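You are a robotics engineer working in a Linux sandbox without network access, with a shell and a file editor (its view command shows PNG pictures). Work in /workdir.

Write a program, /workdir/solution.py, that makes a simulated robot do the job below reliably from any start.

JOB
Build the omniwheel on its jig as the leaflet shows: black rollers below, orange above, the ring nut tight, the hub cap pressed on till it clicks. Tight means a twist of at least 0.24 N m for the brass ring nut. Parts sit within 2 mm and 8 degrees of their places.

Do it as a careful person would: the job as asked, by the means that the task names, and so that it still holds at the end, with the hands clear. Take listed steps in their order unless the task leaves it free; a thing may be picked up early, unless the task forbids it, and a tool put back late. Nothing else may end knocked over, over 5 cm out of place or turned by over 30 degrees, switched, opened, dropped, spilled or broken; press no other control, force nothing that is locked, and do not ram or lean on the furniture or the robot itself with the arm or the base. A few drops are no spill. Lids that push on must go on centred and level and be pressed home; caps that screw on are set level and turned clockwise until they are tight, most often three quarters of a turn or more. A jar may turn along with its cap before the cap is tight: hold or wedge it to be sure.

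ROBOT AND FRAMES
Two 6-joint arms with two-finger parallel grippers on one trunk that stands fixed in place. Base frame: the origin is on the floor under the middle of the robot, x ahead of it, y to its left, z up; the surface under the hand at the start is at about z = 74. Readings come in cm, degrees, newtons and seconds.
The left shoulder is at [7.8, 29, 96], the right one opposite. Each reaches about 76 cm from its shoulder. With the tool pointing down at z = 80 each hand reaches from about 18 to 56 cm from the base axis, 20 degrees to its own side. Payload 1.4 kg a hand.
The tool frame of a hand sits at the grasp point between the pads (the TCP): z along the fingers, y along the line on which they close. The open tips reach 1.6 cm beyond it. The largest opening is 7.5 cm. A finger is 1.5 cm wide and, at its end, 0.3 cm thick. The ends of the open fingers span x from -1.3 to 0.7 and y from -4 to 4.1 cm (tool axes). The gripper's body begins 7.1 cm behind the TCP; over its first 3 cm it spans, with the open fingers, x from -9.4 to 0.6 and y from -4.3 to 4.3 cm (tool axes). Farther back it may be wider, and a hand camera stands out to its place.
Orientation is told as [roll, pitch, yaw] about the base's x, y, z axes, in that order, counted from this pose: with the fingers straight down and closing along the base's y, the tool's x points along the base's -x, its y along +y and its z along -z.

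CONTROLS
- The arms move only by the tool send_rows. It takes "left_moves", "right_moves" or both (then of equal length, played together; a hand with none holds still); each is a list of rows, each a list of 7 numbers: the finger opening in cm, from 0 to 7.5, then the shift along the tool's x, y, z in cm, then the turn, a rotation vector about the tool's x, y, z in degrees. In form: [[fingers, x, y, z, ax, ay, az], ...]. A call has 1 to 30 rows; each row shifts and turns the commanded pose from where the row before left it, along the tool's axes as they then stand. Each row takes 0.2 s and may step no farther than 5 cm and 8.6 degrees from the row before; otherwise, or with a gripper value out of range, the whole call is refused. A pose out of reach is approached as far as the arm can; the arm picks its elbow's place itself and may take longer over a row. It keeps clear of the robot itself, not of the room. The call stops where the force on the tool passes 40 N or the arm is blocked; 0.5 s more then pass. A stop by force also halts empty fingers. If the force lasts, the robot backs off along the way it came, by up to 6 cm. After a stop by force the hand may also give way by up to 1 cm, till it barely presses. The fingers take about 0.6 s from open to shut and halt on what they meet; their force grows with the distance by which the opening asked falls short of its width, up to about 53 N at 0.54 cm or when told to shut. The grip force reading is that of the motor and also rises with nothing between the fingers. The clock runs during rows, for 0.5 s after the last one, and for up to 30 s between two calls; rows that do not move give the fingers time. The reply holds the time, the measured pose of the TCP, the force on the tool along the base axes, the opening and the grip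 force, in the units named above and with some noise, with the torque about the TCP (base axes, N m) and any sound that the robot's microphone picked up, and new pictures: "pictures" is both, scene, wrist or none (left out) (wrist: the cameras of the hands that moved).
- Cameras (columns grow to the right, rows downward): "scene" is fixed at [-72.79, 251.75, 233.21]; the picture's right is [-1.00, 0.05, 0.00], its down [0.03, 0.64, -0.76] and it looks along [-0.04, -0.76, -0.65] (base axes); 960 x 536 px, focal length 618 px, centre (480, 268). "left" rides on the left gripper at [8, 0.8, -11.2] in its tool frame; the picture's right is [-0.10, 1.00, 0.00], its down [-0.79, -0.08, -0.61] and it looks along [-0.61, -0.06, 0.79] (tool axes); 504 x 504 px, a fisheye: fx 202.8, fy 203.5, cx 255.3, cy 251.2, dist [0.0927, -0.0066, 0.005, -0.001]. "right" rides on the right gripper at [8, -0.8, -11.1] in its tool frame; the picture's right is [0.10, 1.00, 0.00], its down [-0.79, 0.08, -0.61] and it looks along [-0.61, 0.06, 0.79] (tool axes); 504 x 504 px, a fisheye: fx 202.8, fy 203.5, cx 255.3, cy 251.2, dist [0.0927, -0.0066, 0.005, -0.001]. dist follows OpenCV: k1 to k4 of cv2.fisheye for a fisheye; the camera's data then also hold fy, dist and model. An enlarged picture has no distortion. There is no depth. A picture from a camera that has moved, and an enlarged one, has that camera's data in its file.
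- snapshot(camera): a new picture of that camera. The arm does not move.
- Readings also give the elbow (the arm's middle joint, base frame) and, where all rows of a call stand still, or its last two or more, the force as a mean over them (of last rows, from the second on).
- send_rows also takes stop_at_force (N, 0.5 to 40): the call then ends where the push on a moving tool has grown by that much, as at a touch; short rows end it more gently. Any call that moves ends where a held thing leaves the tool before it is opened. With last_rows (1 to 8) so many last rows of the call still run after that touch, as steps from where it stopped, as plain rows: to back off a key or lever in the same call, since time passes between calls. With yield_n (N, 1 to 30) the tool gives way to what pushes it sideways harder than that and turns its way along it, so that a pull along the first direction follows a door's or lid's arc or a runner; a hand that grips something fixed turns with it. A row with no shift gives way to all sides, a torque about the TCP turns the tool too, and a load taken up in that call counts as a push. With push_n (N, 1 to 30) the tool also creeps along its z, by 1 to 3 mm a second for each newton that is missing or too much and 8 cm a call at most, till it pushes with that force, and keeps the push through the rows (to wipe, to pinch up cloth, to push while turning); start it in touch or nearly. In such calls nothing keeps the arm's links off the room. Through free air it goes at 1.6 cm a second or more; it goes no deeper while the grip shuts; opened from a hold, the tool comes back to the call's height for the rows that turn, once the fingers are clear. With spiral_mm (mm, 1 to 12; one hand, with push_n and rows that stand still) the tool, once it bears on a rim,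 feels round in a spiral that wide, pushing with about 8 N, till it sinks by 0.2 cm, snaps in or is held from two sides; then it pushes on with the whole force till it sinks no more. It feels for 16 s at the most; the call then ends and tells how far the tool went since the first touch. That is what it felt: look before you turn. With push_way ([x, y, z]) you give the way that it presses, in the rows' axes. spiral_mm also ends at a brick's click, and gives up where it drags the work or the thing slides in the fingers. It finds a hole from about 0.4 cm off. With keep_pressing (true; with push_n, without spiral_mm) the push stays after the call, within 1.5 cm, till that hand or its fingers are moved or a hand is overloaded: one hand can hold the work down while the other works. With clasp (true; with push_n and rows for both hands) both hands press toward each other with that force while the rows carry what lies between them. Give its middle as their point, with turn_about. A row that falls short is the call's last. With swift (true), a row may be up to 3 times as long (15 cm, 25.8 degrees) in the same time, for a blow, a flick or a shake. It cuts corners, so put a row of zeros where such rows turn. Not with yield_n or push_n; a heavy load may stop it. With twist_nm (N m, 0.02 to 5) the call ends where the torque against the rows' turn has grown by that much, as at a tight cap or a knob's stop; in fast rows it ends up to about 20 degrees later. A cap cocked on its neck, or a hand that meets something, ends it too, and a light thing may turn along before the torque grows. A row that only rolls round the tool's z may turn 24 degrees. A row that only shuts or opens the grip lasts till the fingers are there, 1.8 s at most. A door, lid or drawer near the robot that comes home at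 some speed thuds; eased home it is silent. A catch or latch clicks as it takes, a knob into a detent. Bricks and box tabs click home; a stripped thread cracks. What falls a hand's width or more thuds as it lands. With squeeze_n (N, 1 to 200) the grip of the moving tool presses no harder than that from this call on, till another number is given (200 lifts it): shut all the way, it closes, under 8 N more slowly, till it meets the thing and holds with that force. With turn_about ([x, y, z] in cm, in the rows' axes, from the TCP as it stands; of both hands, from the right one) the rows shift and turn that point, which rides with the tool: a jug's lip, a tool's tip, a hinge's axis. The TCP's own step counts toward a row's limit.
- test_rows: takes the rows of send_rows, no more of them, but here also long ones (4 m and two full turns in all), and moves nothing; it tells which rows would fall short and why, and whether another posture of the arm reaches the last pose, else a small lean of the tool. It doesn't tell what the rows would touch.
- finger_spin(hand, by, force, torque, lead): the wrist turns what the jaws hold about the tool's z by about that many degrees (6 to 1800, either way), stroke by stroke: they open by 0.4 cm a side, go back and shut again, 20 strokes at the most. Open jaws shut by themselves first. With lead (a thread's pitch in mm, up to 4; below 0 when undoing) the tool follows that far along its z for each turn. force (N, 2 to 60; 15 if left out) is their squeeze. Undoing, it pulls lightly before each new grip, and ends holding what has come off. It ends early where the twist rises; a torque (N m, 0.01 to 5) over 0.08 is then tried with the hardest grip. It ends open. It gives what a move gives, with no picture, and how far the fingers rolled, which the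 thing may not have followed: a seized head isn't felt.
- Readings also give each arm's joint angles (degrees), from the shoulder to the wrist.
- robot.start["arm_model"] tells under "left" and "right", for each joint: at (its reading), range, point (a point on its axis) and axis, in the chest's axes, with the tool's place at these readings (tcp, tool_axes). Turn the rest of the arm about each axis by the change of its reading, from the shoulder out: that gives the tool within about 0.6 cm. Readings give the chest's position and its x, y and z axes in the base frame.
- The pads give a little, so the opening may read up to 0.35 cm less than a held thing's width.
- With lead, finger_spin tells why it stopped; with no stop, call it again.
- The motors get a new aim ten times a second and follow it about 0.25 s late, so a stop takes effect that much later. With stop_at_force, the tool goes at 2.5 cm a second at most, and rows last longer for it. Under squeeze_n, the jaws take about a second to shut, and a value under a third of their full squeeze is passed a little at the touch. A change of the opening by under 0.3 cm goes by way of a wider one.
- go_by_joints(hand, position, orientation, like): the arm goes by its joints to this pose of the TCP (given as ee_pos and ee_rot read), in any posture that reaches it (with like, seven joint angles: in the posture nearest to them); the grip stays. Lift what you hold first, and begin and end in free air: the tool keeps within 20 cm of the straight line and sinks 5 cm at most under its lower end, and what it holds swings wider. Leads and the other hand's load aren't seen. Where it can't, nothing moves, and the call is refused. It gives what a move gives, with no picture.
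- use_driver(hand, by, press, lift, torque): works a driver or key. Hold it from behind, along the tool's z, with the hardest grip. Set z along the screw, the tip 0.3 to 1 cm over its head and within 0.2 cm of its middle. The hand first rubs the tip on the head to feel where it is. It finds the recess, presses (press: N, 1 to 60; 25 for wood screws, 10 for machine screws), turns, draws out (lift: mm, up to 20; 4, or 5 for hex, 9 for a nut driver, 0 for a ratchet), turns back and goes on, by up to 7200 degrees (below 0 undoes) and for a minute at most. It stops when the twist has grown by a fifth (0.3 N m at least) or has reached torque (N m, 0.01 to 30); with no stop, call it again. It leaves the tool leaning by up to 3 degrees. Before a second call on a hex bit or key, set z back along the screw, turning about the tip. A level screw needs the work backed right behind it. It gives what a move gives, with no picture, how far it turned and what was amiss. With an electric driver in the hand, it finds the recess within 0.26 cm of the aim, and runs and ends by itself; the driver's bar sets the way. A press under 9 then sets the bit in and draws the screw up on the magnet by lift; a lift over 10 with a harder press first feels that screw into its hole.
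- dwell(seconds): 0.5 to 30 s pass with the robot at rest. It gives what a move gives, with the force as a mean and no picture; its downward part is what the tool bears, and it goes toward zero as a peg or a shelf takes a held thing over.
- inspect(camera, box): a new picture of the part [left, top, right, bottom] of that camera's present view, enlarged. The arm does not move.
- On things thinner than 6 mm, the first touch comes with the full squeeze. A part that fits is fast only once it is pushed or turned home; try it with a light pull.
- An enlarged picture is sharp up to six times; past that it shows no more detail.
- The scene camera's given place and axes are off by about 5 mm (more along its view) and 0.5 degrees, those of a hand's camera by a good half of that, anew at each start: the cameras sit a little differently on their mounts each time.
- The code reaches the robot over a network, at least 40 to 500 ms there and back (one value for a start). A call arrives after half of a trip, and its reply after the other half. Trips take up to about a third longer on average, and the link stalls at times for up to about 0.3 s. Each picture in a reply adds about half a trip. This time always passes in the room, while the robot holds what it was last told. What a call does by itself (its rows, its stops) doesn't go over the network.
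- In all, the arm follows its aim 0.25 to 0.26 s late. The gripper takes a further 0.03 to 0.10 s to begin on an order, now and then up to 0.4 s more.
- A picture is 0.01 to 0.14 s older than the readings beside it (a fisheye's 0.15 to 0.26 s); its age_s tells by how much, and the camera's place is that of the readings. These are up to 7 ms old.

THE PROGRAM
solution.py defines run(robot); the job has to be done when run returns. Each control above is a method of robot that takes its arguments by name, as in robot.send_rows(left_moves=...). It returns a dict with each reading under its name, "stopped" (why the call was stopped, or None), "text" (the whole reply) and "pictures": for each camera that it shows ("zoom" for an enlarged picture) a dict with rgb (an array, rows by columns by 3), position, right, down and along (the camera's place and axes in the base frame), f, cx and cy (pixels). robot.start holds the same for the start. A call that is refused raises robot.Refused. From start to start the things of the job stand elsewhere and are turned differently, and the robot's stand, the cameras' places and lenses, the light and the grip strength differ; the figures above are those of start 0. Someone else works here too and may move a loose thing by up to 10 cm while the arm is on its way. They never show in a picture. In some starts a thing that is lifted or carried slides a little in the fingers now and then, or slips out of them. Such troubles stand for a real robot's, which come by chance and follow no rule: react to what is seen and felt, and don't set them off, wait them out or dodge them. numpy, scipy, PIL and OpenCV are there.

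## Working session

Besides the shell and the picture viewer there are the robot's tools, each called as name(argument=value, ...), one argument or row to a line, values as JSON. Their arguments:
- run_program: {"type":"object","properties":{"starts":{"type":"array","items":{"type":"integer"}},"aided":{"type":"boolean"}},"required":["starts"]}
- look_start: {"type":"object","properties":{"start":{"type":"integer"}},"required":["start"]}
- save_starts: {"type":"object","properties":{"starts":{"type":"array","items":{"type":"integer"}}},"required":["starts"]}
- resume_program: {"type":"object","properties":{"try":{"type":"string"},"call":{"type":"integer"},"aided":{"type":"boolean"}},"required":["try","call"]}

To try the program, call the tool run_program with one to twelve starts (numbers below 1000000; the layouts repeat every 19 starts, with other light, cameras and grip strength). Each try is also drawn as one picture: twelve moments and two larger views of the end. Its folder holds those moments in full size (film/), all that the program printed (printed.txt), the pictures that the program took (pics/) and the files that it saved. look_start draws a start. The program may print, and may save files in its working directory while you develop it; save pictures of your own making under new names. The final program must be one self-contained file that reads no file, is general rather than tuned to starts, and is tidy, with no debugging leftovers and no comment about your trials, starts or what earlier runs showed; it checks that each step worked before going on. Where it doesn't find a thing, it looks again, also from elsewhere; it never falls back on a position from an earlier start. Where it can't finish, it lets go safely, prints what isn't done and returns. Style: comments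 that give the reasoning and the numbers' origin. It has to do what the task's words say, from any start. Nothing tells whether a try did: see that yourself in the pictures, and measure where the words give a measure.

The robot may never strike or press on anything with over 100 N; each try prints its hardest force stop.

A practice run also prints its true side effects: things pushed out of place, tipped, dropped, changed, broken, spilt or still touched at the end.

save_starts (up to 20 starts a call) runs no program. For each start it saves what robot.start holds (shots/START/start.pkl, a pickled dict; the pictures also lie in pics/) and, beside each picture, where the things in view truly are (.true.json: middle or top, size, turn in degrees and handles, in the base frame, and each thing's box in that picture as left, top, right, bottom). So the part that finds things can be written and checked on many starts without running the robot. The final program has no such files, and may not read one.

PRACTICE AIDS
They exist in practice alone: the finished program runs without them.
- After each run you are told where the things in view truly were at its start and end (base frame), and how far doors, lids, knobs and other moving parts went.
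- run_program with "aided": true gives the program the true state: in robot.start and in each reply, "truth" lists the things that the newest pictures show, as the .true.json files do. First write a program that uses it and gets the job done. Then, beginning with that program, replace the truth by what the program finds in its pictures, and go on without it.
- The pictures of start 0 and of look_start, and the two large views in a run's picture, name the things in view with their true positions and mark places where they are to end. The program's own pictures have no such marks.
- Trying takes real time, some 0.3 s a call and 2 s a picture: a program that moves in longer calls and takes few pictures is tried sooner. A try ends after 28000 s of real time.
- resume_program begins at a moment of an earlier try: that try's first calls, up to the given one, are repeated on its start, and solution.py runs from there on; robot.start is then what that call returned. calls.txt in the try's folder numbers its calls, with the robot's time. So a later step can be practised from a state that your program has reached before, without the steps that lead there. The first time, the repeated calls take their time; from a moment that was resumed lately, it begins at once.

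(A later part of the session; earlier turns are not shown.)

```bash
cd /workdir && cat src/g_cell.py
```

```text
# ---------------------------------------------------------------- the work cell: getting about and finding things

def tool_turn(heading, pitch, lean=0.0, spin=0.0):
    """The tool pointing down, then tipped forward by pitch along the heading and sideways by lean."""
    return rz(heading) @ ry(-pitch) @ rx(lean) @ rz(spin) @ DOWN


def heading_to(arm, point):
    return np.degrees(np.arctan2(point[1] - arm.base[1], point[0] - arm.base[0]))


def with_camera_at(arm, eye, turn):
    return shift(*eye) @ turn @ shift(*-arm.mount[:3, 3])


def looking_at(arm, point, distance, pitch, lean=0.0):
    """A tool pose whose camera has the point at this distance, in the part of its view clear of the fingers."""
    turn = tool_turn(heading_to(arm, point), pitch, lean)
    return with_camera_at(arm, point - distance * (turn @ ry(-10))[:3, 2], turn)


def raised(pose, height):
    return shift(z=height) @ pose


def placed(poses, points):
    """The points as each of the poses carries them."""
    return points @ np.swapaxes(poses[..., :3, :3], -1, -2) + poses[..., None, :3, 3]


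def grid_cells(points):
    cells = np.round((points[..., :2] - GRID[0, 0, :2]) / GRID_STEP).astype(int)
    return tuple(np.moveaxis(np.clip(cells, 0, np.array(GRID.shape[:2]) - 1), -1, 0))


# Camera x, y, z, pitch and heading for the left hand; the right one mirrors them.
SURVEY = [(34, 14, 104, 22, -25), (27, 12, 102, 5, -35), (30, 34, 104, 8, 10), (46, 36, 98, 36, 8), (44, 16, 98, 38, -18)]
HEADROOM = 1.2
GOOD_SUPPORT = 0.42     # right fits have 0.6 to 0.8, wrong ones 0.3 at most
# Standard deviations of a pose, along and about x, y, z.
UNTRAINED_ARM = np.array([2, 2, 2, 5, 5, 10])
TRAINED_ARM = np.array([0.15, 0.15, 0.12, 0.4, 0.4, 0.4])
ON_THE_TABLE = np.array([1, 1, 0.12, 0.5, 0.5, 10])
ON_SOMETHING = np.array([1, 1, 0.8, 10, 10, 10])


def coloured(arm, views, kind, pose, others):
    """The share of this kind's colour where the pictures would show it at this pose."""
    pixels = np.concatenate([colour_masks(view, arm.mat)[kind.colour][own_pixels(view, kind.shape, pose, others)] for view in views])
    return pixels.sum() / max(pixels.size, 30)


class Thing:
    def __init__(self, kind, fit):
        self.kind, self.pose, self.covariance = kind, fit.pose, fit.covariance
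        self.seat = None        # the number of its seat, once it is fitted
        self.setbacks, self.tried_grips, self.laid_ready, self.doubted = 0, [], False, False

    @property
    def body(self):
        return self.kind.shape, self.pose

    @property
    def middle(self):
        return apply(self.pose, self.kind.shape.middle)


class Cell:
    """The two arms and what is known of the table. One arm works at a time; the other waits at its side."""

    def __init__(self, robot):
        self.arms = [Arm(robot, "left"), Arm(robot, "right")]
        self.working = None
        self.things = []
        self.held, self.in_hand, self.width = None, None, None
        self.clutter = np.full(GRID.shape[:2], 10.0)    # heights of everything that has no model

    @property
    def jig(self):
        return self.things[0]

    def every(self, kind):
        return [thing for thing in self.things if thing.kind is kind]

    def wheel(self):
        return [thing for thing in self.things if thing.seat is not None]

    def loose(self):
        return [thing for thing in self.things if thing.kind.grips and thing.seat is None]

    def bodies(self, *left_out):
        return [thing.body for thing in self.things if thing is not self.held and thing not in left_out]

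    def nearer_arm(self, point):
        return min(self.arms, key=lambda arm: norm(point - arm.base) - 4 * (arm is self.working))

    # ---- getting about

    def roof(self, *left_out):
        """The height over the table above which the hand is free, with 1.5 cm to spare at the sides."""
        heights = self.clutter.copy()
        for shape, pose in self.bodies(*left_out):
            points = apply(pose, shape.edges[:, :3])
            np.maximum.at(heights, grid_cells(points), points[:, 2] - TABLE_Z)
        return cv2.dilate(heights, cv2.getStructuringElement(cv2.MORPH_ELLIPSE, (7, 7)))

    def lift_needed(self, arm, tools):
        skin = [finger_skin(arm.gap), finger_skin(max(arm.opening, arm.gap)), PALM_SKIN]
        if self.held:
            skin.append(apply(self.in_hand, self.held.kind.shape.edges[::5, :3]))
        points = placed(np.asarray(tools), np.vstack(skin))
        return np.maximum((self.roof()[grid_cells(points)] + TABLE_Z + HEADROOM - points[..., 2]).max(-1), 0)

    def _route(self, arm, goal, descent, detour):
        """Straight up till the hand is free, across by the joints, and straight down."""
        start = arm.pose
        rise, fall = np.maximum(self.lift_needed(arm, [start, goal]), [0, descent]) + detour
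        first, last = arm.joints_for(raised(start, rise)), arm.joints_for(raised(goal, fall))
        way = [arm.true_frames(joints)[-1] for joints in np.linspace(first, last, int(np.abs(last - first).max() / 2) + 2)]
        lifts = np.pad(self.lift_needed(arm, way), 1)
        lifts = np.minimum(np.maximum.accumulate(lifts)[2:], np.maximum.accumulate(lifts[::-1])[:1:-1])
        legs = [[arm.joints_for(raised(tool, lift)) for tool, lift in zip(way, lifts)] + [last]]
        if rise > 0:
            legs.insert(0, arm.line(start, raised(start, rise)))
        if fall > 0:
            legs.append(arm.line(raised(goal, fall), goal))
        return legs

    def check_held(self, arm):
        if self.held and arm.gap < self.width - 0.6:
            raise Slipped()

    def move(self, arm, goal, descent=0.0):
        """Where something unseen stops the arm, it tries again higher up."""
        for detour in (0, 4, 8):
            reply = arm.follow(*self._route(arm, goal, descent, detour), stride=2.2 if self.held else 4)
            self.check_held(arm)
            if not reply["stopped"]:
                return
        raise Unfinished("the %s arm's way is blocked" % arm.name)

    def park(self, arm):
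        self.move(arm, shift(22, 42 * arm.side, 98) @ tool_turn(35 * arm.side, 10))

    def travel(self, arm, goal, descent=0.0):
        if arm is not self.working:
            self.park(self.arms[arm is self.arms[0]])
            self.working = arm
        self.move(arm, goal, descent)

    # ---- looking

    def viewpoint(self, arm, point, distance, lean=0.0):
        """A pose within reach and clear of everything, from which the point is seen near and from well above."""
        choices = [(distance + more, pitch) for more in range(0, 25, 3) for pitch in range(-30, 66, 5)]
        tools = np.array([looking_at(arm, point, *choice, lean) for choice in choices])
        cramped = np.maximum(5 - arm.room(arm.joints_for(tools)).min(1), 0)
        costs = [far + 0.3 * abs(pitch - 15) for far, pitch in choices] + 20 * (cramped + self.lift_needed(arm, tools))
        tool = tools[np.argmin(costs)]
        return raised(tool, self.lift_needed(arm, tool))

    def look(self, arm, point, radius, within, lean=None):
        """An enlarged picture of this ball. The hand moves only if it has to, or if a lean is asked for."""
        if lean is not None or not arm.sees(point, radius, within):
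            self.travel(arm, self.viewpoint(arm, point, min(0.8 * within, 28), lean or 0))
        return arm.zoom((point, radius))

    def measure(self, view, kind, look, place, others):
        """The best fit of a thing of this kind and look within about 2 cm of the place."""
        fit = best_fit(view, kind.shape, shift(*place) @ look.poses, ON_SOMETHING, 2.2, others)
        # One picture tells little of the distance; it is exact once the thing is known to lie on the table.
        level = rz(yaw_of(fit.pose @ inv(look.poses[0]))) @ look.poses[0]
        middle = apply(level, kind.shape.middle)
        there = view.on_plane(view.pixels(apply(fit.pose, kind.shape.middle)), TABLE_Z + middle[2])
        level = shift(*(there - middle)) @ level
        if clearance(apply(level, kind.shape.edges[:, :3]), others).min() > -0.1:
            on_table = fit_pose(view, kind.shape, level, ON_THE_TABLE, others)
            if on_table.support > 0.8 * fit.support:
                return on_table
        return fit

    def refine(self, arm, view, thing):
        """Brings the thing's pose up to date from a new picture. False if it is no longer there."""
        kind, others = thing.kind, self.bodies(thing)
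        fit = fit_pose(view, kind.shape, thing.pose, thing.covariance + np.diag(TRAINED_ARM ** 2), others, 0.3)
        if fit.support < GOOD_SUPPORT + 0.1:
            look = max(kind.looks, key=lambda look: abs(look.poses[0, 2, :3] @ thing.pose[2, :3]))
            fresh = self.measure(view, kind, look, thing.pose[:3, 3] - look.poses[0, :3, 3], others)
            if fresh.support > fit.support + 0.03:
                fit = fresh
        # The few edges of a small part may fit by chance, so its colour has to show too.
        there = fit.support > GOOD_SUPPORT - 0.04 and (kind.shape.radius > 3 or coloured(arm, [view], kind, fit.pose, others) > 0.35)
        if there:
            thing.pose, thing.covariance = fit.pose, fit.covariance
        return there

    # ---- the jig as the arms' common landmark

    def find_jig(self, arm, glance):
        """The first sight of the jig. Its pose, set level on the table, defines the frame in which both arms work."""
        look = FIXED_JIG.looks[0]
        for place in likely_places([glance], FIXED_JIG.colour, look)[:3]:
            view = arm.zoom((place + [0, 0, 1], 10))
            eye = view.pose[:3, 3]
            poses = np.concatenate([shift(*(eye + (place - eye) * stretch)) @ look.poses for stretch in (1, 0.93, 1.07)])
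            fit = best_of(fit_pose(view, JIG, start, UNTRAINED_ARM, reach=0.45) for start in slide_search(view, JIG, poses, 3))
            if fit.support > GOOD_SUPPORT:
                if not self.things:
                    level = shift(*fit.pose[:2, 3], TABLE_Z) @ rz(wrapped(yaw_of(fit.pose), 180))
                    self.things.append(Thing(FIXED_JIG, Fit(level, np.zeros((6, 6)))))
                known = self.jig.pose
                arm.learn(fit.pose @ rz(180 * (fit.pose[:3, 0] @ known[:3, 0] < 0)), known)
                return

    def sight_jig(self, arm):
        jig = self.jig
        if arm.sees(jig.middle, 5, 55, clear=0.6):
            view = arm.zoom((jig.middle, 9))
            fit = best_fit(view, JIG, jig.pose[None], 0.3 * UNTRAINED_ARM, 1.5, self.bodies(jig))
            if fit.support > GOOD_SUPPORT:
                arm.learn(fit.pose, jig.pose)

    # ---- finding the parts

    def glance_round(self, arm):
        taken = []
        for x, y, z, pitch, heading in SURVEY:
            self.travel(arm, with_camera_at(arm, (x, arm.side * y, z), tool_turn(arm.side * heading, pitch)))
            glance = arm.glance()
            taken.append((glance, arm.joints, arm.play))
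            if arm.sightings:
                self.sight_jig(arm)
            else:
                self.find_jig(arm, glance)
        if not arm.sightings:
            raise Unfinished("the %s hand's camera can't find the jig" % arm.name)
        if len(arm.sightings) <= len(SURVEY):
            for lean in (-25, 25):
                self.travel(arm, self.viewpoint(arm, self.jig.middle, 22, lean))
                self.sight_jig(arm)
        for glance, joints, play in taken:
            glance.view.move(arm.true_frames(joints, play)[-1] @ arm.mount @ inv(glance.view.pose))
        return [glance for glance, _, _ in taken]

    def leads(self, glances, kind, spare):
        """The likeliest looks and places of the missing things of this kind: on the table, or on the wheel."""
        known = [thing.body for thing in self.every(kind)]
        faces = [apply(part.pose, part.kind.shape.edges[:, :3])[:, 2].max() for part in self.wheel() if part.kind.shape in (GREY, WHITE)]
        leads = []
        for look in kind.looks:
            places = list(likely_places(glances, kind.colour, look, look.floors, known=known)[:kind.count - len(known) + spare])
            if faces:
                floors = max(faces) - TABLE_Z + np.arange(0, 4.5 if kind.count == 1 else 0.5, 0.85)
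                over_wheel = norm(GRID - self.jig.pose[:3, 3]) < DISC_RADIUS
                places += list(likely_places(glances, kind.colour, look, floors, over_wheel, known)[:1])
            leads += [(look, place) for place in places]
        return leads

    def identify(self, glances, kinds, spare=4):
        """Takes a closer look at the likeliest places for the things that are still missing."""
        leads = {kind: self.leads(glances, kind, spare) for kind in kinds if len(self.every(kind)) < kind.count}
        while any(leads.values()):
            batch = []
            for kind in leads:
                known = self.every(kind)
                fresh = [(look, place) for look, place in leads[kind] if all(norm((place - thing.middle)[:2]) > 1.4 for thing in known)]
                missing = kind.count - len(known)
                batch += [(kind, *lead) for lead in fresh[:missing]]
                leads[kind] = fresh[missing:] if missing else []
            side = self.working.side
            for kind, look, place in sorted(batch, key=lambda lead: lead[2][1] * side < 0):
                arm = self.arms[int(place[1] < 0)]
                view = self.look(arm, place + apply(look.poses[0], kind.shape.middle), kind.shape.radius + 2, 42)
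                fit = self.measure(view, kind, look, place, self.bodies())
                new = all(norm(fit.pose[:3, 3] - thing.pose[:3, 3]) > 1.4 for thing in self.every(kind))
                if new and fit.support > GOOD_SUPPORT and coloured(arm, [view], kind, fit.pose, self.bodies()) > 0.45:
                    self.things.append(Thing(kind, fit))

    def carve_clutter(self, glances):
        """A place is free where any picture shows the mat, or a known thing, through it."""
        free = np.zeros((len(LEVELS), *GRID.shape[:2]), bool)
        for glance in glances:
            known = (glance.masks["green"] | outlines_of(glance.view, self.bodies())) & glance.sight
            free |= [from_above(glance.view, [known], level)[0] > 0.9 for level in LEVELS]
        free[:, GRID_X < 24] = True     # the mat ends there, in front of the robot
        self.clutter = np.r_[0, LEVELS[1:], 15][np.cumprod(~free, axis=0).sum(0)]

    def survey(self):
        glances = []
        for arm in sorted(self.arms, key=lambda arm: arm is not self.working):
            for x in (21, 27, 33) if arm.mount is arm.told_mount else ():
                arm.opening = WIDEST
                self.travel(arm, shift(x, 22 * arm.side, 88) @ tool_turn(0, -22))
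                if arm.find_mount():
                    break
            glances += self.glance_round(arm)
        self.identify(glances, SEARCH_ORDER)
        self.carve_clutter(glances)

    def search_near(self, kind, point):
        """Looks for a thing that was last seen at this point."""
        arm, glances = self.nearer_arm(point), []
        for lean in (-20, 20):
            self.travel(arm, self.viewpoint(arm, point, 30, lean))
            glances.append(arm.glance())
        self.identify(glances, [kind], spare=2)
```

```bash
cd /workdir && cat src/i_job.py; cat dev_head.py dev_run.py x7.py
```

```text
# ---------------------------------------------------------------- taking parts and setting them down

SQUEEZE = 20
IN_HAND = np.array([0.3, 0.04, 0.3, 3, 6, 2])       # how far a held part may be off its planned pose, in tool axes
ON_THE_WORK = np.array([0.3, 0.3, 0.3, 5, 5, 5])
READY_SPOT = np.array([36, 0, TABLE_Z])             # both hands can stand upright here and turn every way


class Handler(Cell):

    def lose(self, thing, near):
        self.things.remove(thing)
        self.search_near(thing.kind, near)

    def confirm(self, thing):
        """Looks whether the thing is still in its place, and searches round about if it isn't."""
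        arm = self.nearer_arm(thing.middle)
        there = self.refine(arm, self.look(arm, thing.middle, thing.kind.shape.radius + 2, 24), thing)
        if not there:
            self.lose(thing, thing.middle)
        return there

    def pick_up(self, thing, pick):
        """False if the last look finds the thing moved, or if the fingers don't close on it as planned."""
        arm, planned = pick.arm, thing.pose
        arm.opening = pick.opening
        self.travel(arm, raised(pick.tool, HOVER), descent=1)
        thing.tried_grips.append(pick.grip)
        if not self.refine(arm, arm.zoom((thing.middle, thing.kind.shape.radius + 1.5)), thing):
            return False
        moved = difference(planned, thing.pose)
        if norm(moved[:3]) > 0.6 or norm(moved[3:]) > 10:
            return False
        tool = thing.pose @ inv(planned) @ pick.tool
        arm.settle(raised(tool, 1.7), 0.15)
        arm.settle(tool, 0.1)
        if norm(difference(tool, arm.pose)[:3]) > 0.3:
            return False
        arm.set_fingers(0, squeeze_n=SQUEEZE)
        if not -0.4 < arm.gap - pick.grip.width < 0.25:
            arm.set_fingers(pick.opening)
            return False
        self.held, self.in_hand, self.width = thing, inv(tool) @ thing.pose, pick.grip.width
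        arm.burden = thing.kind.weight
        return True

    def let_go(self, arm):
        arm.set_fingers(self.width + (LET_GO if self.held.kind.shape is ROLLER else 1.4))
        self.held.pose, self.held.covariance = arm.pose @ self.in_hand, np.diag(ON_THE_WORK ** 2)
        self.held, arm.burden = None, 0.0

    def free_spots(self, thing):
        """A few places with room all round, near the spot that suits both hands best."""
        level = thing.kind.looks[0].poses[0]
        size = norm(thing.kind.shape.edges[:, :2]).max()
        room = GRID_STEP * cv2.distanceTransform(np.uint8(self.roof(thing) < 0.1), cv2.DIST_L2, 5) + 1.5 - size
        costs = 0.25 * norm(GRID - READY_SPOT) + 1.5 * np.maximum(4 - room, 0)
        costs[(room < 1.2) | (GRID[..., 0] < 27 + size) | (norm(GRID - self.jig.pose[:3, 3]) < 10 + size)] = 99
        seats, seat_costs = [], []
        for _ in range(6):
            spot = GRID.reshape(-1, 3)[costs.argmin()]
            seats += [shift(*spot) @ rz(yaw) @ level for yaw in (-40, 0, 40)]
            seat_costs += [costs.min()] * 3
            costs[norm(GRID - spot) < 8] = 99
        return Target(seats, seat_costs, HOVER, (0.0, 0.3))

    def set_down(self, arm, place):
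        thing = self.held
        self.travel(arm, raised(place.tool, place.drop + 1.2), descent=1)
        arm.glide(raised(place.tool, place.drop - 0.1))
        self.check_held(arm)
        self.let_go(arm)
        thing.pose, thing.laid_ready, thing.tried_grips = place.tool @ self.in_hand, True, []

    def put_away(self, arm):
        """Lays the held part on a free spot."""
        _, place = best_place(self, arm, self.held, Grip(inv(self.in_hand), self.width), self.free_spots(self.held), 98)
        if place is None:
            raise Unfinished("there is no room to lay the %s down" % self.held.kind.name)
        self.set_down(arm, place)

    def draw_near(self, thing):
        """Presses lightly on a part that is beyond the grip's reach and draws it toward the shoulder."""
        reach = reach_over(self, thing)
        if reach is None:
            return False
        (arm, tool, beyond), planned = reach, thing.middle
        arm.opening = 0
        self.travel(arm, raised(tool, 1.2), descent=1)
        self.refine(arm, arm.zoom((thing.middle, thing.kind.shape.radius + 1.5)), thing)
        if norm(thing.middle - planned) > 1:
            return True
        tool, inward = shift(*(thing.middle - planned)) @ tool, unit((arm.base - planned) * [1, 1, 0])
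        stroke = 4 * inward
        if thing.kind.shape is ROLLER:
            # Across its axis it rolls, at half the finger's speed; the stroke ends before the tip is over its crest.
            axis = thing.pose[:3, 0]
            stroke = 1.8 * beyond * inward + (4 - 1.8 * beyond) * (axis @ inward) * axis
        arm.settle(raised(tool, 0.4), 0.15)
        arm.glide(tool, press=2)
        arm.glide(shift(*stroke) @ tool, stride=0.4, press=2)
        arm.glide(raised(arm.pose, 1.5))
        thing.pose, thing.covariance = shift(*stroke / 2) @ thing.pose, np.diag(ON_THE_TABLE ** 2)
        return True

    def move_aside(self, thing, depth=0):
        """Lays the thing on a free spot, or takes a step toward that. False if nothing can be done."""
        spots = self.free_spots(thing)
        plan = make_plan(self, thing, spots, 2 * ONLY_TO_FETCH)
        if plan:
            if self.pick_up(thing, plan[0]):
                self.set_down(self.working, plan[1])
            return True
        blocker = in_the_way(self, thing, spots) if depth < 2 else None
        if blocker and (not self.confirm(blocker) or self.move_aside(blocker, depth + 1)):
            return True
        return norm((thing.middle - self.nearer_arm(thing.middle).base)[:2]) > 58 and self.draw_near(thing)


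# ================================================================ development only
import pickle, time, traceback, sys, os
np.set_printoptions(precision=2, suppress=True, linewidth=200)
LOG = []
NOTES = open('notes.txt', 'w') if os.getcwd() != '/workdir' else sys.stdout
SPY = None
class Spy:
    def __init__(s, robot):
        global SPY
        s.r = robot; s.start = robot.start; s.Refused = robot.Refused; s.n = 0; s.clock = 0; s.wait = 0; SPY = s; s.t0 = time.time(); s.pic = 0
    def __getattr__(s, name):
        def call(**kw):
            t = time.time(); r = getattr(s.r, name)(**kw); s.wait += time.time() - t; s.n += 1; s.clock = r.get('clock', s.clock)
            LOG.append(('call', s.n, name, kw, {k: v for k, v in r.items() if k != 'pictures'}))
            if r.get('stopped'): note('   STOPPED', r['stopped'])
            for k in r:
                if 'sound' in k or 'hear' in k: note('   SOUND', k, r[k])
            return r
        return call
def note(*a):
    print('[%d %.0f]' % (SPY.n, SPY.clock) if SPY else '', *[round(float(x), 2) if isinstance(x, (float, np.floating)) else x for x in a], file=NOTES, flush=True)
def dump():
    pickle.dump(LOG, open('log.pkl', 'wb'))
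def _named(): return {k: v for k, v in globals().items() if isinstance(v, (Kind, Shape))}
def save_obj(obj, name):
    ids = {id(v): k for k, v in _named().items()}
    class P(pickle.Pickler):
        def persistent_id(s, o):
            if isinstance(o, Spy): return 'SPY'
            if isinstance(o, type) and globals().get(o.__name__) is o: return o.__name__
            return ids.get(id(o))
    with open(name, 'wb') as f: P(f).dump(obj)
def load_obj(name):
    class U(pickle.Unpickler):
        def persistent_load(s, k): return globals()[k]
    return U(open(name, 'rb')).load()
def _view_state(v):
    d = {k: x for k, x in v.__dict__.items() if k not in ('smooth', 'slope_x', 'slope_y')}; d['rgb'] = cv2.imencode('.png', v.rgb)[1]; return d
def _view_restore(v, d):
    View.__init__(v, dict(rgb=cv2.imdecode(d['rgb'], 1), f=d['focal'][0], fy=d['focal'][1], cx=d['centre'][0] + .5, cy=d['centre'][1] + .5, dist=d['fisheye']), d['pose'], d['hand'])
View.__getstate__ = _view_state; View.__setstate__ = _view_restore
def _arm_state(a):
    d = dict(a.__dict__); d['lens'] = {k: v for k, v in a.lens.items() if k != 'rgb'}; return d
def _arm_restore(a, d): a.__dict__.update(d); a.lens['rgb'] = np.zeros((504, 504, 3), np.uint8)
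Arm.__getstate__ = _arm_state; Arm.__setstate__ = _arm_restore
def drawn(view, items, others=(), text=''):
    im = view.rgb.copy()
    for k, (sh, T) in enumerate(items):
        e = visible_edges(view, sh, T, [b for j, b in enumerate(items) if j != k] + list(others), most=900)
        for u in view.pixels(apply(T, e[:, :3])): cv2.circle(im, (int(u[0] * 16), int(u[1] * 16)), 10, [(255, 255, 0), (255, 0, 255), (0, 255, 255), (255, 0, 0)][k % 4], -1, cv2.LINE_AA, 4)
    im = np.ascontiguousarray(im[::-1, ::-1]); cv2.putText(im, text, (5, 30), 0, 0.55, (255, 255, 255), 1, cv2.LINE_AA); return im
def shot(tag, view, items, others=(), text=''):
    cv2.imwrite('o%03d_%s.jpg' % (view.n, tag.replace(' ', '_')), drawn(view, items, others, text)[..., ::-1])
FITS = []
_fit_pose = fit_pose
def fit_pose(*a, **k):
    f = _fit_pose(*a, **k); FITS.append(f); del FITS[:-20]; return f
def wrap(cls, name):
    def deco(fn):
        old = getattr(cls, name); setattr(cls, name, lambda *a, **k: fn(old, *a, **k))
    return deco
@wrap(Arm, 'learn')
def _(old, arm, seen, true, *a):
    before = arm.pose; old(arm, seen, true, *a)
    note('  learn', arm.name, len(arm.sightings), 'miss', difference(true, seen), 'left', difference(true, arm.pose @ inv(before) @ seen), 'd4', arm.errors[9])
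@wrap(Arm, 'find_mount')
def _(old, arm):
    r = old(arm); note('mount', arm.name, r, max(f.support for f in FITS[-3:]), difference(arm.told_mount, arm.mount)); return r
@wrap(Cell, 'measure')
def _(old, c, view, kind, look, place, others):
    b = old(c, view, kind, look, place, others)
    note(' measure', kind.name, c.working.name, place, b.pose[:3, 3], 'tilt', tilt_of(b.pose), 'sup', b.support, 'col', coloured(c.working, [view], kind, b.pose, others))
    if SPY:
        shot('measure', view, [(kind.shape, b.pose)], others, '%s %.2f' % (kind.name, b.support))
        save_obj((c.working.mat, view, kind, kind.looks.index(look), place, others, b), 'm%03d.pkl' % SPY.n)
    return b
@wrap(Cell, 'refine')
def _(old, c, arm, view, thing):
    was = thing.pose; cov = thing.covariance; del FITS[:]; r = old(c, arm, view, thing); s = max(f.support for f in FITS)
    note(' refine', thing.kind.name, arm.name, r, 'sup', s, 'moved', difference(was, thing.pose), 'at', thing.pose[:3, 3])
    if SPY:
        shot('refine', view, [thing.body], c.bodies(thing), '%s %.2f %s' % (thing.kind.name, s, r))
        save_obj((arm.mat, view, thing.kind, was, cov, c.bodies(thing), thing.pose), 'r%03d.pkl' % SPY.n)
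    return r
@wrap(Cell, 'carve_clutter')
def _(old, c, glances):
    old(c, glances)
    if SPY: save_obj([g.view for g in glances], 'glances%03d.pkl' % SPY.n)
def lean_of(T): return 'p%.0f/r%.0f' % (np.degrees(np.arcsin(-T[2, 0])), np.degrees(np.arcsin(T[2, 1])))
_make_plan = make_plan
def make_plan(c, thing, target, *a, **k):
    t = time.time(); r = _make_plan(c, thing, target, *a, **k); p, q = r or (None, None)
    if SPY:
        note('PLAN', thing.kind.name, thing.pose[:3, 3], *(['NONE'] if not p else [p.arm.name, 'w', p.grip.width, 'open', p.opening, 'drop', q.drop, lean_of(p.tool), lean_of(q.tool), 'seat', q.seat, target.seats[q.seat][:3, 3] - c.things[0].pose[:3, 3]]), '%.1fs' % (time.time() - t))
        save_obj((c, thing, target), 'plan%03d.pkl' % SPY.n)
    return r
@wrap(Arm, 'glide')
def _(old, arm, goal, **k):
    d = difference(arm.pose, goal); q0 = arm.joints; r = old(arm, goal, **k); e = difference(goal, arm.pose)
    LOG.append(('glide', SPY.n if SPY else 0, arm.side, q0, arm.joints_for(goal), arm.joints, arm.burden, d, e, k))
    note('    glide', d[:3], 'err', e[:3], 'rot', norm(e[3:]), 'F', arm.force, 'Tz', arm.torque[2]); return r
@wrap(Assembler, 'height_in_seat')
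def _(old, c, arm, seat):
    r = old(c, arm, seat); note('  HEIGHT', r); return r
@wrap(Assembler, 'line_up')
def _(old, c, arm, seat, **k):
    r = old(c, arm, seat, **k)
    if r is None: note('!lineup none')
    else:
        S = c.seats_of(c.held.kind)[seat]; d = difference(r[0] @ c.in_hand, arm.pose @ c.in_hand)
        note('  LINE at', d[:3] @ S[:3, :3], d[3:] @ S[:3, :3], 'drop', r[1])
    return r
@wrap(Assembler, 'lower')
def _(old, c, arm, goal, drop):
    n = SPY.n; r = old(c, arm, goal, drop); note('  lowered', r, arm.pose[2, 3] - goal[2, 3], 'wiggles', SPY.n - n - sum(l[0] == 'glide' and l[1] > n for l in LOG)); return r
@wrap(Assembler, 'sits')
def _(old, c, arm, views, part):
    r = old(c, arm, views, part); b = best_of(FITS[-3:])
    note('  sits' if r else '!doubt', part.kind.name, part.seat, FITS[-4].support, b.support, difference(np.eye(4), inv(part.pose) @ b.pose))
    if not r and SPY: save_obj((c, arm, views, part), 'sits%03d.pkl' % SPY.n)
    return r
@wrap(Assembler, 'work_on')
def _(old, c, kind):
    save_obj(c, 'state%03d.pkl' % SPY.n)
    try: old(c, kind)
    except Slipped: note('!SLIPPED', c.working.pose[:3, 3], c.working.gap); raise
    finally: dump()
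    save_obj(c, 'state%03d.pkl' % SPY.n)
@wrap(Arm, 'set_fingers')
def _(old, arm, opening, **k):
    r = old(arm, opening, **k); note('   fingers', opening, '->', arm.gap, r[arm.name + '_gripper_force']); return r
@wrap(Assembler, 'pick_up')
def _(old, c, thing, pick):
    r = old(c, thing, pick)
    if not r: note('!nopick')
    return r
@wrap(Assembler, 'survey')
def _(old, c):
    old(c); note('!survey lacks', *[k.name for k in SEARCH_ORDER if len(c.every(k)) < k.count])
@wrap(Assembler, 'sight_held')
def _(old, c, view, tool):
    was = c.in_hand; del FITS[:]; r = old(c, view, tool); note('  held', r, 'sup', max(f.support for f in FITS), 'off', difference(was, c.in_hand), 'gap', c.working.gap)
    if SPY: shot('work', view, [t.body for t in [c.jig] + c.wheel()] + [(c.held.kind.shape, tool @ c.in_hand)])
    return r
@wrap(Assembler, 'sight_work')
def _(old, c, view, doubtful=None):
    if SPY: save_obj((c, view, doubtful), 'h%03d_%d.pkl' % (SPY.n, view.n) if view.n != SPY.n else 'h%03d.pkl' % SPY.n)
    del FITS[:]; r = old(c, view, doubtful); P = raised(c.jig.pose, 4)
    note('  work', r is not None, 'sup', np.array([f.support for f in FITS]), 'off', r is not None and difference(P, r @ P))
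    if SPY: shot('work', view, [t.body for t in [c.jig] + c.wheel()])
    return r
@wrap(View, '__init__')
def _(old, v, *a):
    old(v, *a); v.n = SPY.n if SPY else 0
@wrap(Assembler, 'insert')
def _(old, c, arm, place):
    if SPY: save_obj((c, arm, place), 'inst%03d.pkl' % SPY.n)
    r = old(c, arm, place)
    if not r: note('!NOT INSERTED')
    return r
@wrap(Assembler, 'finish_off')
def _(old, c, thing, seat):
    if SPY: save_obj((c, thing, seat), 'fin%03d.pkl' % SPY.n)
    old(c, thing, seat); note('INSTALLED' if thing.seat is not None else 'NOT SEATED', thing.kind.name)
@wrap(Assembler, 'sight_nut')
def _(old, c, arm, nut):
    r = old(c, arm, nut); note('NUT', r[1], best_of(FITS[-2:]).support, tilt_of(nut.pose)); return r
@wrap(Arm, 'follow')
def _(old, arm, *legs, **k):
    r = old(arm, *legs, **k)
    if k.get('press'): note('    push', k['press'], 'F', arm.force, 'T', arm.torque, 'yaw', yaw_of(arm.pose @ rz(90)), 'lag', difference(arm.aim, arm.told_pose), 'z', arm.pose[2, 3], 'gap', arm.gap)
    return r
_widest_stroke = widest_stroke
def widest_stroke(c, nut):
    r = _widest_stroke(c, nut); note('!stroke', r[0].name, 180 - tilt_of(r[1].tool), r[2] - r[3]); return r
_reach_over = reach_over
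def reach_over(c, thing):
    r = _reach_over(c, thing); note('REACH', thing.kind.name, thing.middle, 'axis', wrapped(yaw_of(thing.pose) - heading_to(c.nearer_arm(thing.middle), thing.middle), 180), r and (r[0].name, 180 - tilt_of(r[1]), r[2])); return r
def resumed(robot, path):
    o = load_obj('/workdir/runs/' + path); c = o[0] if isinstance(o, tuple) else o
    c.__class__ = Assembler; robot.n = int(''.join(filter(str.isdigit, path.split('/')[-1])))
    return o
def run(robot):
    global NOTES
    NOTES = open('notes.txt', 'w')
    robot = Spy(robot)
    try: main(robot)
    except Exception: print(traceback.format_exc()[-250:]); traceback.print_exc(file=NOTES)
    note('END real %.0f wait %.0f' % (time.time() - robot.t0, robot.wait))
    dump()
def main(robot):
    do_job(Assembler(robot), robot)
```

```bash
cd /workdir && cat src/j_build.py
```

```text
# ---------------------------------------------------------------- building the wheel

WORK_AT_REST = np.array([0.3, 0.3, 0.2, 1, 1, 3])
PLAY_IN_JIG = np.array([0.15, 0.15, 0.1, 1.5, 1.5, 3])
PLAY_IN_SEAT = np.array([0.06, 0.06, 0.03, 0.5, 0.5, 1.5])
# The torque reading holds up to about 0.15 N m of the joints' friction, so this much leaves the 0.24 N m a wide margin.
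TIGHT = 0.5


def in_axes_of(pose, spread):
    axes = np.kron(np.eye(2), pose[:3, :3])
    return axes * spread ** 2 @ axes.T


def most_like(poses, pose):
    """That one of the poses which is turned most nearly like this one."""
    return poses[np.argmax((poses[:, :3, :3] * pose[:3, :3]).sum((1, 2)))]


def turned_about(point, angle, pose):
    return shift(*point) @ rz(angle) @ shift(*-point) @ pose


class Assembler(Handler):
    """Fitted parts are kept at their nominal poses. Each picture of the wheel tells how far the arm finds it off them."""

    def seats_of(self, kind):
        return self.every(kind.holder)[0].pose @ kind.seats

    def free_seats(self, kind):
        taken = [thing.seat for thing in self.every(kind)]
        costs = [np.inf if number in taken else 0 for number in range(kind.count)]
        return Target(self.seats_of(kind), costs, kind.entry + 1, kind.drops)

    # ---- seeing the work

    def sight_work(self, view, doubtful=None):
        """Moves the view to where it fits the jig and the wheel, and gives the motion from their nominal
        pose to the one at which the arm finds them. None if the picture doesn't show them."""
        pivot, offset = raised(self.jig.pose, 4), np.eye(4)
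        wheel = [part for part in self.wheel() if part is not doubtful]
        stages = [([self.jig, *wheel], WORK_AT_REST, [(0, 0.25), (0, 0.6)])]
        if wheel:
            stages.append((wheel, PLAY_IN_JIG, [(yaw, 0.3) for yaw in (-3.5, 0, 3.5)]))
        for parts, spread, starts in stages:
            group = Group([(part.kind.shape, inv(pivot) @ part.pose) for part in parts])
            others = self.bodies(*parts) + ([(self.held.kind.shape, inv(offset) @ self.held.pose)] if self.held else [])
            fit = best_of(fit_pose(view, group, pivot @ rz(yaw), spread, others, reach) for yaw, reach in starts)
            view.move(pivot @ inv(fit.pose))
            offset = offset @ fit.pose @ inv(pivot)
        return offset if fit.support > 0.33 else None

    def sight_held(self, view, tool):
        """Finds how the part lies between the fingers, since it may have slid."""
        shape, pose, spread = self.held.kind.shape, tool @ self.in_hand, in_axes_of(tool, IN_HAND)
        fit = best_of(fit_pose(view, shape, pose, spread, self.bodies(), reach) for reach in (0.2, 0.5))
        if fit.support > GOOD_SUPPORT:
            self.in_hand = inv(tool) @ fit.pose
        return fit.support > GOOD_SUPPORT

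    def line_up(self, arm, seat, seen_before=True):
        """From a picture of the held part and the work: the tool's pose that has the part in this seat,
        and how far over that the fingers must let go. None if the picture doesn't show them, or the wheel is tipped."""
        held, kind = self.held, self.held.kind
        self.check_held(arm)
        held.pose = arm.pose @ self.in_hand
        view = arm.zoom((held.middle, min(kind.shape.radius, 5) + 0.6), (self.every(kind.holder)[0].middle, 5.3))
        offset = self.sight_work(view)
        if offset is None or tilt_of(offset) > 2:
            return None
        # Close to a far seat, the hub hides the part; then the last sight of it has to do.
        if not self.sight_held(view, inv(offset) @ arm.pose) and not seen_before:
            return None
        tool = most_like(self.seats_of(kind)[seat] @ kind.turns @ inv(self.in_hand), arm.pose)
        _, drop = place_cost(self, held, Grip(inv(self.in_hand), self.width), tool, (kind.drops[0], kind.mouth), np.inf)
        return offset @ tool, min(kind.mouth, kind.drops[1] + 0.25) if drop is None else drop

    def sits(self, arm, views, part):
        """Whether the pictures show the part in its seat, and no better anywhere near it."""
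        kind, others = part.kind, self.bodies(part)
        snug = fit_pose(views, kind.shape, part.pose, PLAY_IN_SEAT, others, 0.15)
        starts = [part.pose @ shift(0, aside, up) for aside, up in ((0, 0.2), (-0.3, 0.45), (0.3, 0.45))]
        loose = best_of(fit_pose(views, kind.shape, start, ON_THE_WORK, others, 0.25) for start in starts)
        off = difference(most_like(part.pose @ kind.turns, loose.pose), loose.pose)
        astray = (norm(off[:3]) > 0.2 or norm(off[3:]) > 7) and loose.support > snug.support + 0.06
        return snug.support > 0.35 and not astray and (kind.count == 1 or coloured(arm, views, kind, part.pose, others) > 0.5)

    def inspect(self, arm, kind):
        """Looks from two sides, and in doubt from three more, whether the fitted parts of this kind sit.
        Those that don't are loose parts again, wherever they lie."""
        doubtful = [part for part in self.wheel() if part.kind is kind]
        middle = np.r_[self.jig.middle[:2], doubtful[0].middle[2]]
        for leans in ((-20, 20), (32, 5, -32)):
            views = [self.look(arm, middle, 7, 25, lean) for lean in leans]
            offsets = {view: self.sight_work(view, doubtful[0] if kind.count == 1 else None) for view in views}
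            clear = [view for view in views if offsets[view] is not None]
            doubtful = [part for part in doubtful if not (clear and self.sits(arm, clear, part))]
            if not doubtful:
                # The hub can turn by some degrees in its socket.
                for part in self.wheel():
                    part.pose = turned_about(self.jig.middle, yaw_of(offsets[clear[0]]), part.pose)
                return
        for part in doubtful:
            part.seat, others = None, self.bodies(part)
            starts = [part.pose @ shift(0, aside, up) for aside in (-0.4, 0.4) for up in np.arange(0.4, kind.mouth + 0.3, 0.5)]
            fit = best_of(fit_pose(views, kind.shape, start, ON_SOMETHING, others, 0.4) for start in starts)
            part.pose, part.covariance = fit.pose, fit.covariance
            if fit.support < GOOD_SUPPORT:
                self.lose(part, middle)

    # ---- fitting a part

    def lower(self, arm, goal, drop):
        """Down by stages. The arm is soft, so a part that is caught only holds it back, with about 3 N for each cm.
        A part on the wheel's axis is then turned to and fro, which lets it find its way."""
        kind = self.held.kind
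        for height in [*np.arange(kind.mouth - 0.8, drop + 0.4, -1.3), drop]:
            stage = raised(goal, height)
            arm.glide(stage, stride=0.3)
            if arm.pose[2, 3] > stage[2, 3] + 0.35 and kind.count == 1:
                axis = (stage @ self.in_hand)[:3, 3]
                arm.follow(*[[arm.joints_for(turned_about(axis, angle, stage))] for angle in (2, 4, 1, -2, -4, -1, 3, -3, 0)])
            self.check_held(arm)
            if arm.pose[2, 3] > stage[2, 3] + 0.35:
                return False
        return True

    def height_in_seat(self, arm, seat):
        """How far a picture shows the held part over its seat; infinite unless it is right in line with it."""
        sight = self.line_up(arm, seat)
        if sight is None:
            return np.inf
        off = difference(sight[0] @ self.in_hand, arm.pose @ self.in_hand)
        return off[2] if norm(off[:2]) < 0.16 and norm(off[3:]) < 5 else np.inf

    def press_cap(self, arm):
        """Presses harder step by step till the cap clicks, which takes about 11 N."""
        joints, clicked = arm.joints, False
        for force in (4, 8, 12, 15, 18):
            reply = arm.follow([joints], press=force, stride=1)
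            clicked = any(sound in str(reply.get("heard")) for sound in ("snap", "click"))
            if clicked or reply["stopped"]:
                break
        arm.follow([joints], press=1.5, stride=1)
        return clicked or self.height_in_seat(arm, 0) < 0.12

    def insert(self, arm, place):
        """Steers the held part over its seat by sight and lowers it; where it catches, lifts it and tries again."""
        kind = self.held.kind
        for height in (1, 4):
            self.travel(arm, raised(place.tool, kind.entry + height), descent=1)
            sight = self.line_up(arm, place.seat, seen_before=False)
            if sight:
                break
        else:
            return False
        if kind.entry > kind.mouth:
            arm.settle(raised(sight[0], kind.entry + 0.4), 0.15)
        for _ in range(6):
            arm.settle(raised(sight[0], kind.mouth + 0.3), 0.12)
            goal, drop = sight = self.line_up(arm, place.seat) or sight
            arm.settle(raised(goal, kind.mouth + 0.3))
            if self.lower(arm, goal, drop) and self.height_in_seat(arm, place.seat) < drop + 0.3:
                if kind is not HUB_CAP or self.press_cap(arm):
                    return True
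        return False

    # ---- the nut

    def sight_nut(self, arm, nut):
        """The nut's place as the arm finds it, and its height over its seat. None if it isn't on the stud."""
        view = arm.zoom((nut.middle - [0, 0, 1.5], 5.5))
        offset = self.sight_work(view)
        starts = [raised(nut.pose, -sunk) for sunk in (-0.15, 0.15)]
        fit = best_of(fit_pose(view, NUT, start, [0.1, 0.1, 0.3, 3, 3, 1], self.bodies(nut), 0.3) for start in starts)
        if offset is None or fit.support < 0.35:
            return None, None
        nut.pose = fit.pose
        return (offset @ fit.pose)[:3, 3], fit.pose[2, 3] - self.seats_of(RING_NUT)[0, 2, 3]

    def tighten(self, arm, stroke):
        """Turns on in small steps; once the nut stands, the soft arm winds up by about 0.13 N m a degree. True when tight."""
        angle = 3
        while angle < len(stroke) and not arm.follow([stroke[angle]], press=3)["stopped"]:
            if arm.torque[2] >= TIGHT:
                return True
            angle += int(np.clip((TIGHT - arm.torque[2]) / 0.13 + 1, 1, 4))
        return False

    def screw_down(self, nut):
        """Runs the nut down stroke by stroke with a light grip, then tightens it with a hard one. True when it is tight."""
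        arm, grip, first, last = widest_stroke(self, nut)
        seat = self.seats_of(RING_NUT)[0]
        nut.pose = raised(seat, np.clip(nut.pose[2, 3] - seat[2, 3], 0, THREAD))
        arm.opening = grip.width + 1.3
        self.travel(arm, raised(shift(*nut.pose[:3, 3]) @ rz(first) @ grip.tool, 1.5), descent=1)
        stalled, turned, turned_low = False, 0, 0
        for _ in range(12 + int(9 * 360 / (first - last))):
            place, height = self.sight_nut(arm, nut)
            if place is None or (turned > 900 and height > THREAD - 0.1):
                return False
            # A stroke's postures, degree by degree.
            stroke = [arm.joints_for(shift(*place) @ rz(yaw) @ grip.tool) for yaw in np.arange(first, last, -1)]
            home = height < 0.2 and (stalled or turned_low > 700)
            arm.settle(shift(*place) @ rz(first) @ grip.tool, 0.12)
            arm.set_fingers(0, squeeze_n=40 if home else 12)
            gripped = abs(arm.gap - grip.width) < 0.45
            tight = gripped and home and self.tighten(arm, stroke)
            if gripped and not home:
                # A stop takes a quarter of a second to act, so the last turn is made slowly.
                stopped = arm.follow(stroke[::4], swing=8.2 if height > 0.2 else 4, press=1.5, twist_nm=0.2)["stopped"]
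                stalled = "torque" in str(stopped)
                turned += (first - last) * (not stopped)
                turned_low += (first - last) * (not stopped and height < 0.2)
            arm.follow([arm.joints])
            arm.set_fingers(grip.width + 1.3)
            if tight:
                return True
            arm.follow(stroke[np.argmin(norm(stroke - arm.joints))::-4])
        raise Unfinished("the ring nut won't run home")

    # ---- the order of work

    def next_part(self, kind):
        """The loose thing to deal with now: first what would be buried under the wheel or lies on it, then the handiest part."""
        def in_the_works(thing):
            low = thing.middle[2] < TABLE_Z + 3.5
            return norm((thing.middle - self.jig.middle)[:2]) < 7.5 and (kind in (WHEEL_HUB, GREY_DISC) or not low)

        things = [thing for thing in self.loose() if thing.kind is kind or (in_the_works(thing) and thing.setbacks < 2)]
        return min(things, key=lambda thing: (thing.setbacks + len(thing.tried_grips) // 2, not in_the_works(thing), thing.kind is kind,
                                              not thing.laid_ready, norm(thing.middle - self.working.base)))

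    def finish_off(self, thing, seat):
        """What is left to do once a part lies in its seat."""
        if thing.kind is not RING_NUT or self.screw_down(thing):
            thing.seat, thing.pose = seat, self.seats_of(thing.kind)[seat]
            self.inspect(self.working, thing.kind)

    def work_on(self, kind):
        """One step toward having all parts of this kind in their seats."""
        thing = self.next_part(kind)
        if not self.confirm(thing):
            return
        plan = None
        if thing.kind is kind:
            target = self.free_seats(kind)
            gaps = norm(target.seats[:, :3, 3] - thing.pose[:3, 3]) + target.costs
            # A nut that has taken the thread must not be lifted: the wheel would come along.
            threaded = kind is RING_NUT and gaps.min() < THREAD - 0.2
            if threaded or (gaps.min() < kind.drops[0] + 0.35 and not thing.doubted):
                thing.doubted = True
                return self.finish_off(thing, gaps.argmin())
            plan = make_plan(self, thing, target, 24 if thing.laid_ready else 12)
        if plan is None:
            thing.setbacks += not self.move_aside(thing)
            if thing.setbacks > 3:
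                raise Unfinished("neither hand can get at the " + thing.kind.name)
        elif self.pick_up(thing, plan[0]):
            if self.insert(self.working, plan[1]):
                self.let_go(self.working)
                self.finish_off(thing, plan[1].seat)
            else:
                self.put_away(self.working)
                if self.wheel():
                    self.inspect(self.working, max((part.kind for part in self.wheel()), key=LEAFLET.index))

    def missing(self):
        """The kinds that aren't yet all in their seats, in the leaflet's order."""
        return [kind for kind in LEAFLET if sum(part.kind is kind for part in self.wheel()) < kind.count]

    def build(self):
        steps, searches = dict.fromkeys(LEAFLET, 0), 0
        while self.missing():
            kind = self.missing()[0]
            steps[kind] += 1
            if steps[kind] > 20 + 5 * kind.count:
                raise Unfinished("the %s won't go in" % kind.name)
            if not any(thing.kind is kind for thing in self.loose()):
                searches += 1
                if searches > 3:
                    raise Unfinished("a %s is nowhere to be seen" % kind.name)
                self.survey()
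                continue
            searches = 0
            try:
                self.work_on(kind)
            except Slipped:
                self.recover(kind)

    def recover(self, kind):
        """A part that slipped over a free seat is looked for there first; any other, round the place where it fell."""
        fallen = self.held
        self.let_go(self.working)
        target = self.free_seats(kind)
        gaps = norm(target.seats[:, :2, 3] - fallen.pose[:2, 3]) + target.costs
        if fallen.kind is kind and gaps.min() < 1:
            fallen.pose = raised(target.seats[gaps.argmin()], kind.drops[0])
        else:
            self.lose(fallen, np.r_[fallen.middle[:2], TABLE_Z])

    def clear_off(self):
        """Lays down what is still held and takes both hands away."""
        try:
            if self.held:
                self.put_away(self.working)
        except Slipped:
            self.held = None
        for arm in self.arms:
            self.park(arm)


def do_job(assembler, robot):
    for stage in (assembler.build, assembler.clear_off):
        try:
            stage()
        except (Unfinished, robot.Refused) as trouble:
            print("Stopped:", trouble)
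    if assembler.missing():
        print("Not fitted:", ", ".join(kind.name for kind in assembler.missing()))
    else:
        print("The omniwheel is built: all parts sit, the ring nut is tight and the hub cap is on.")
```

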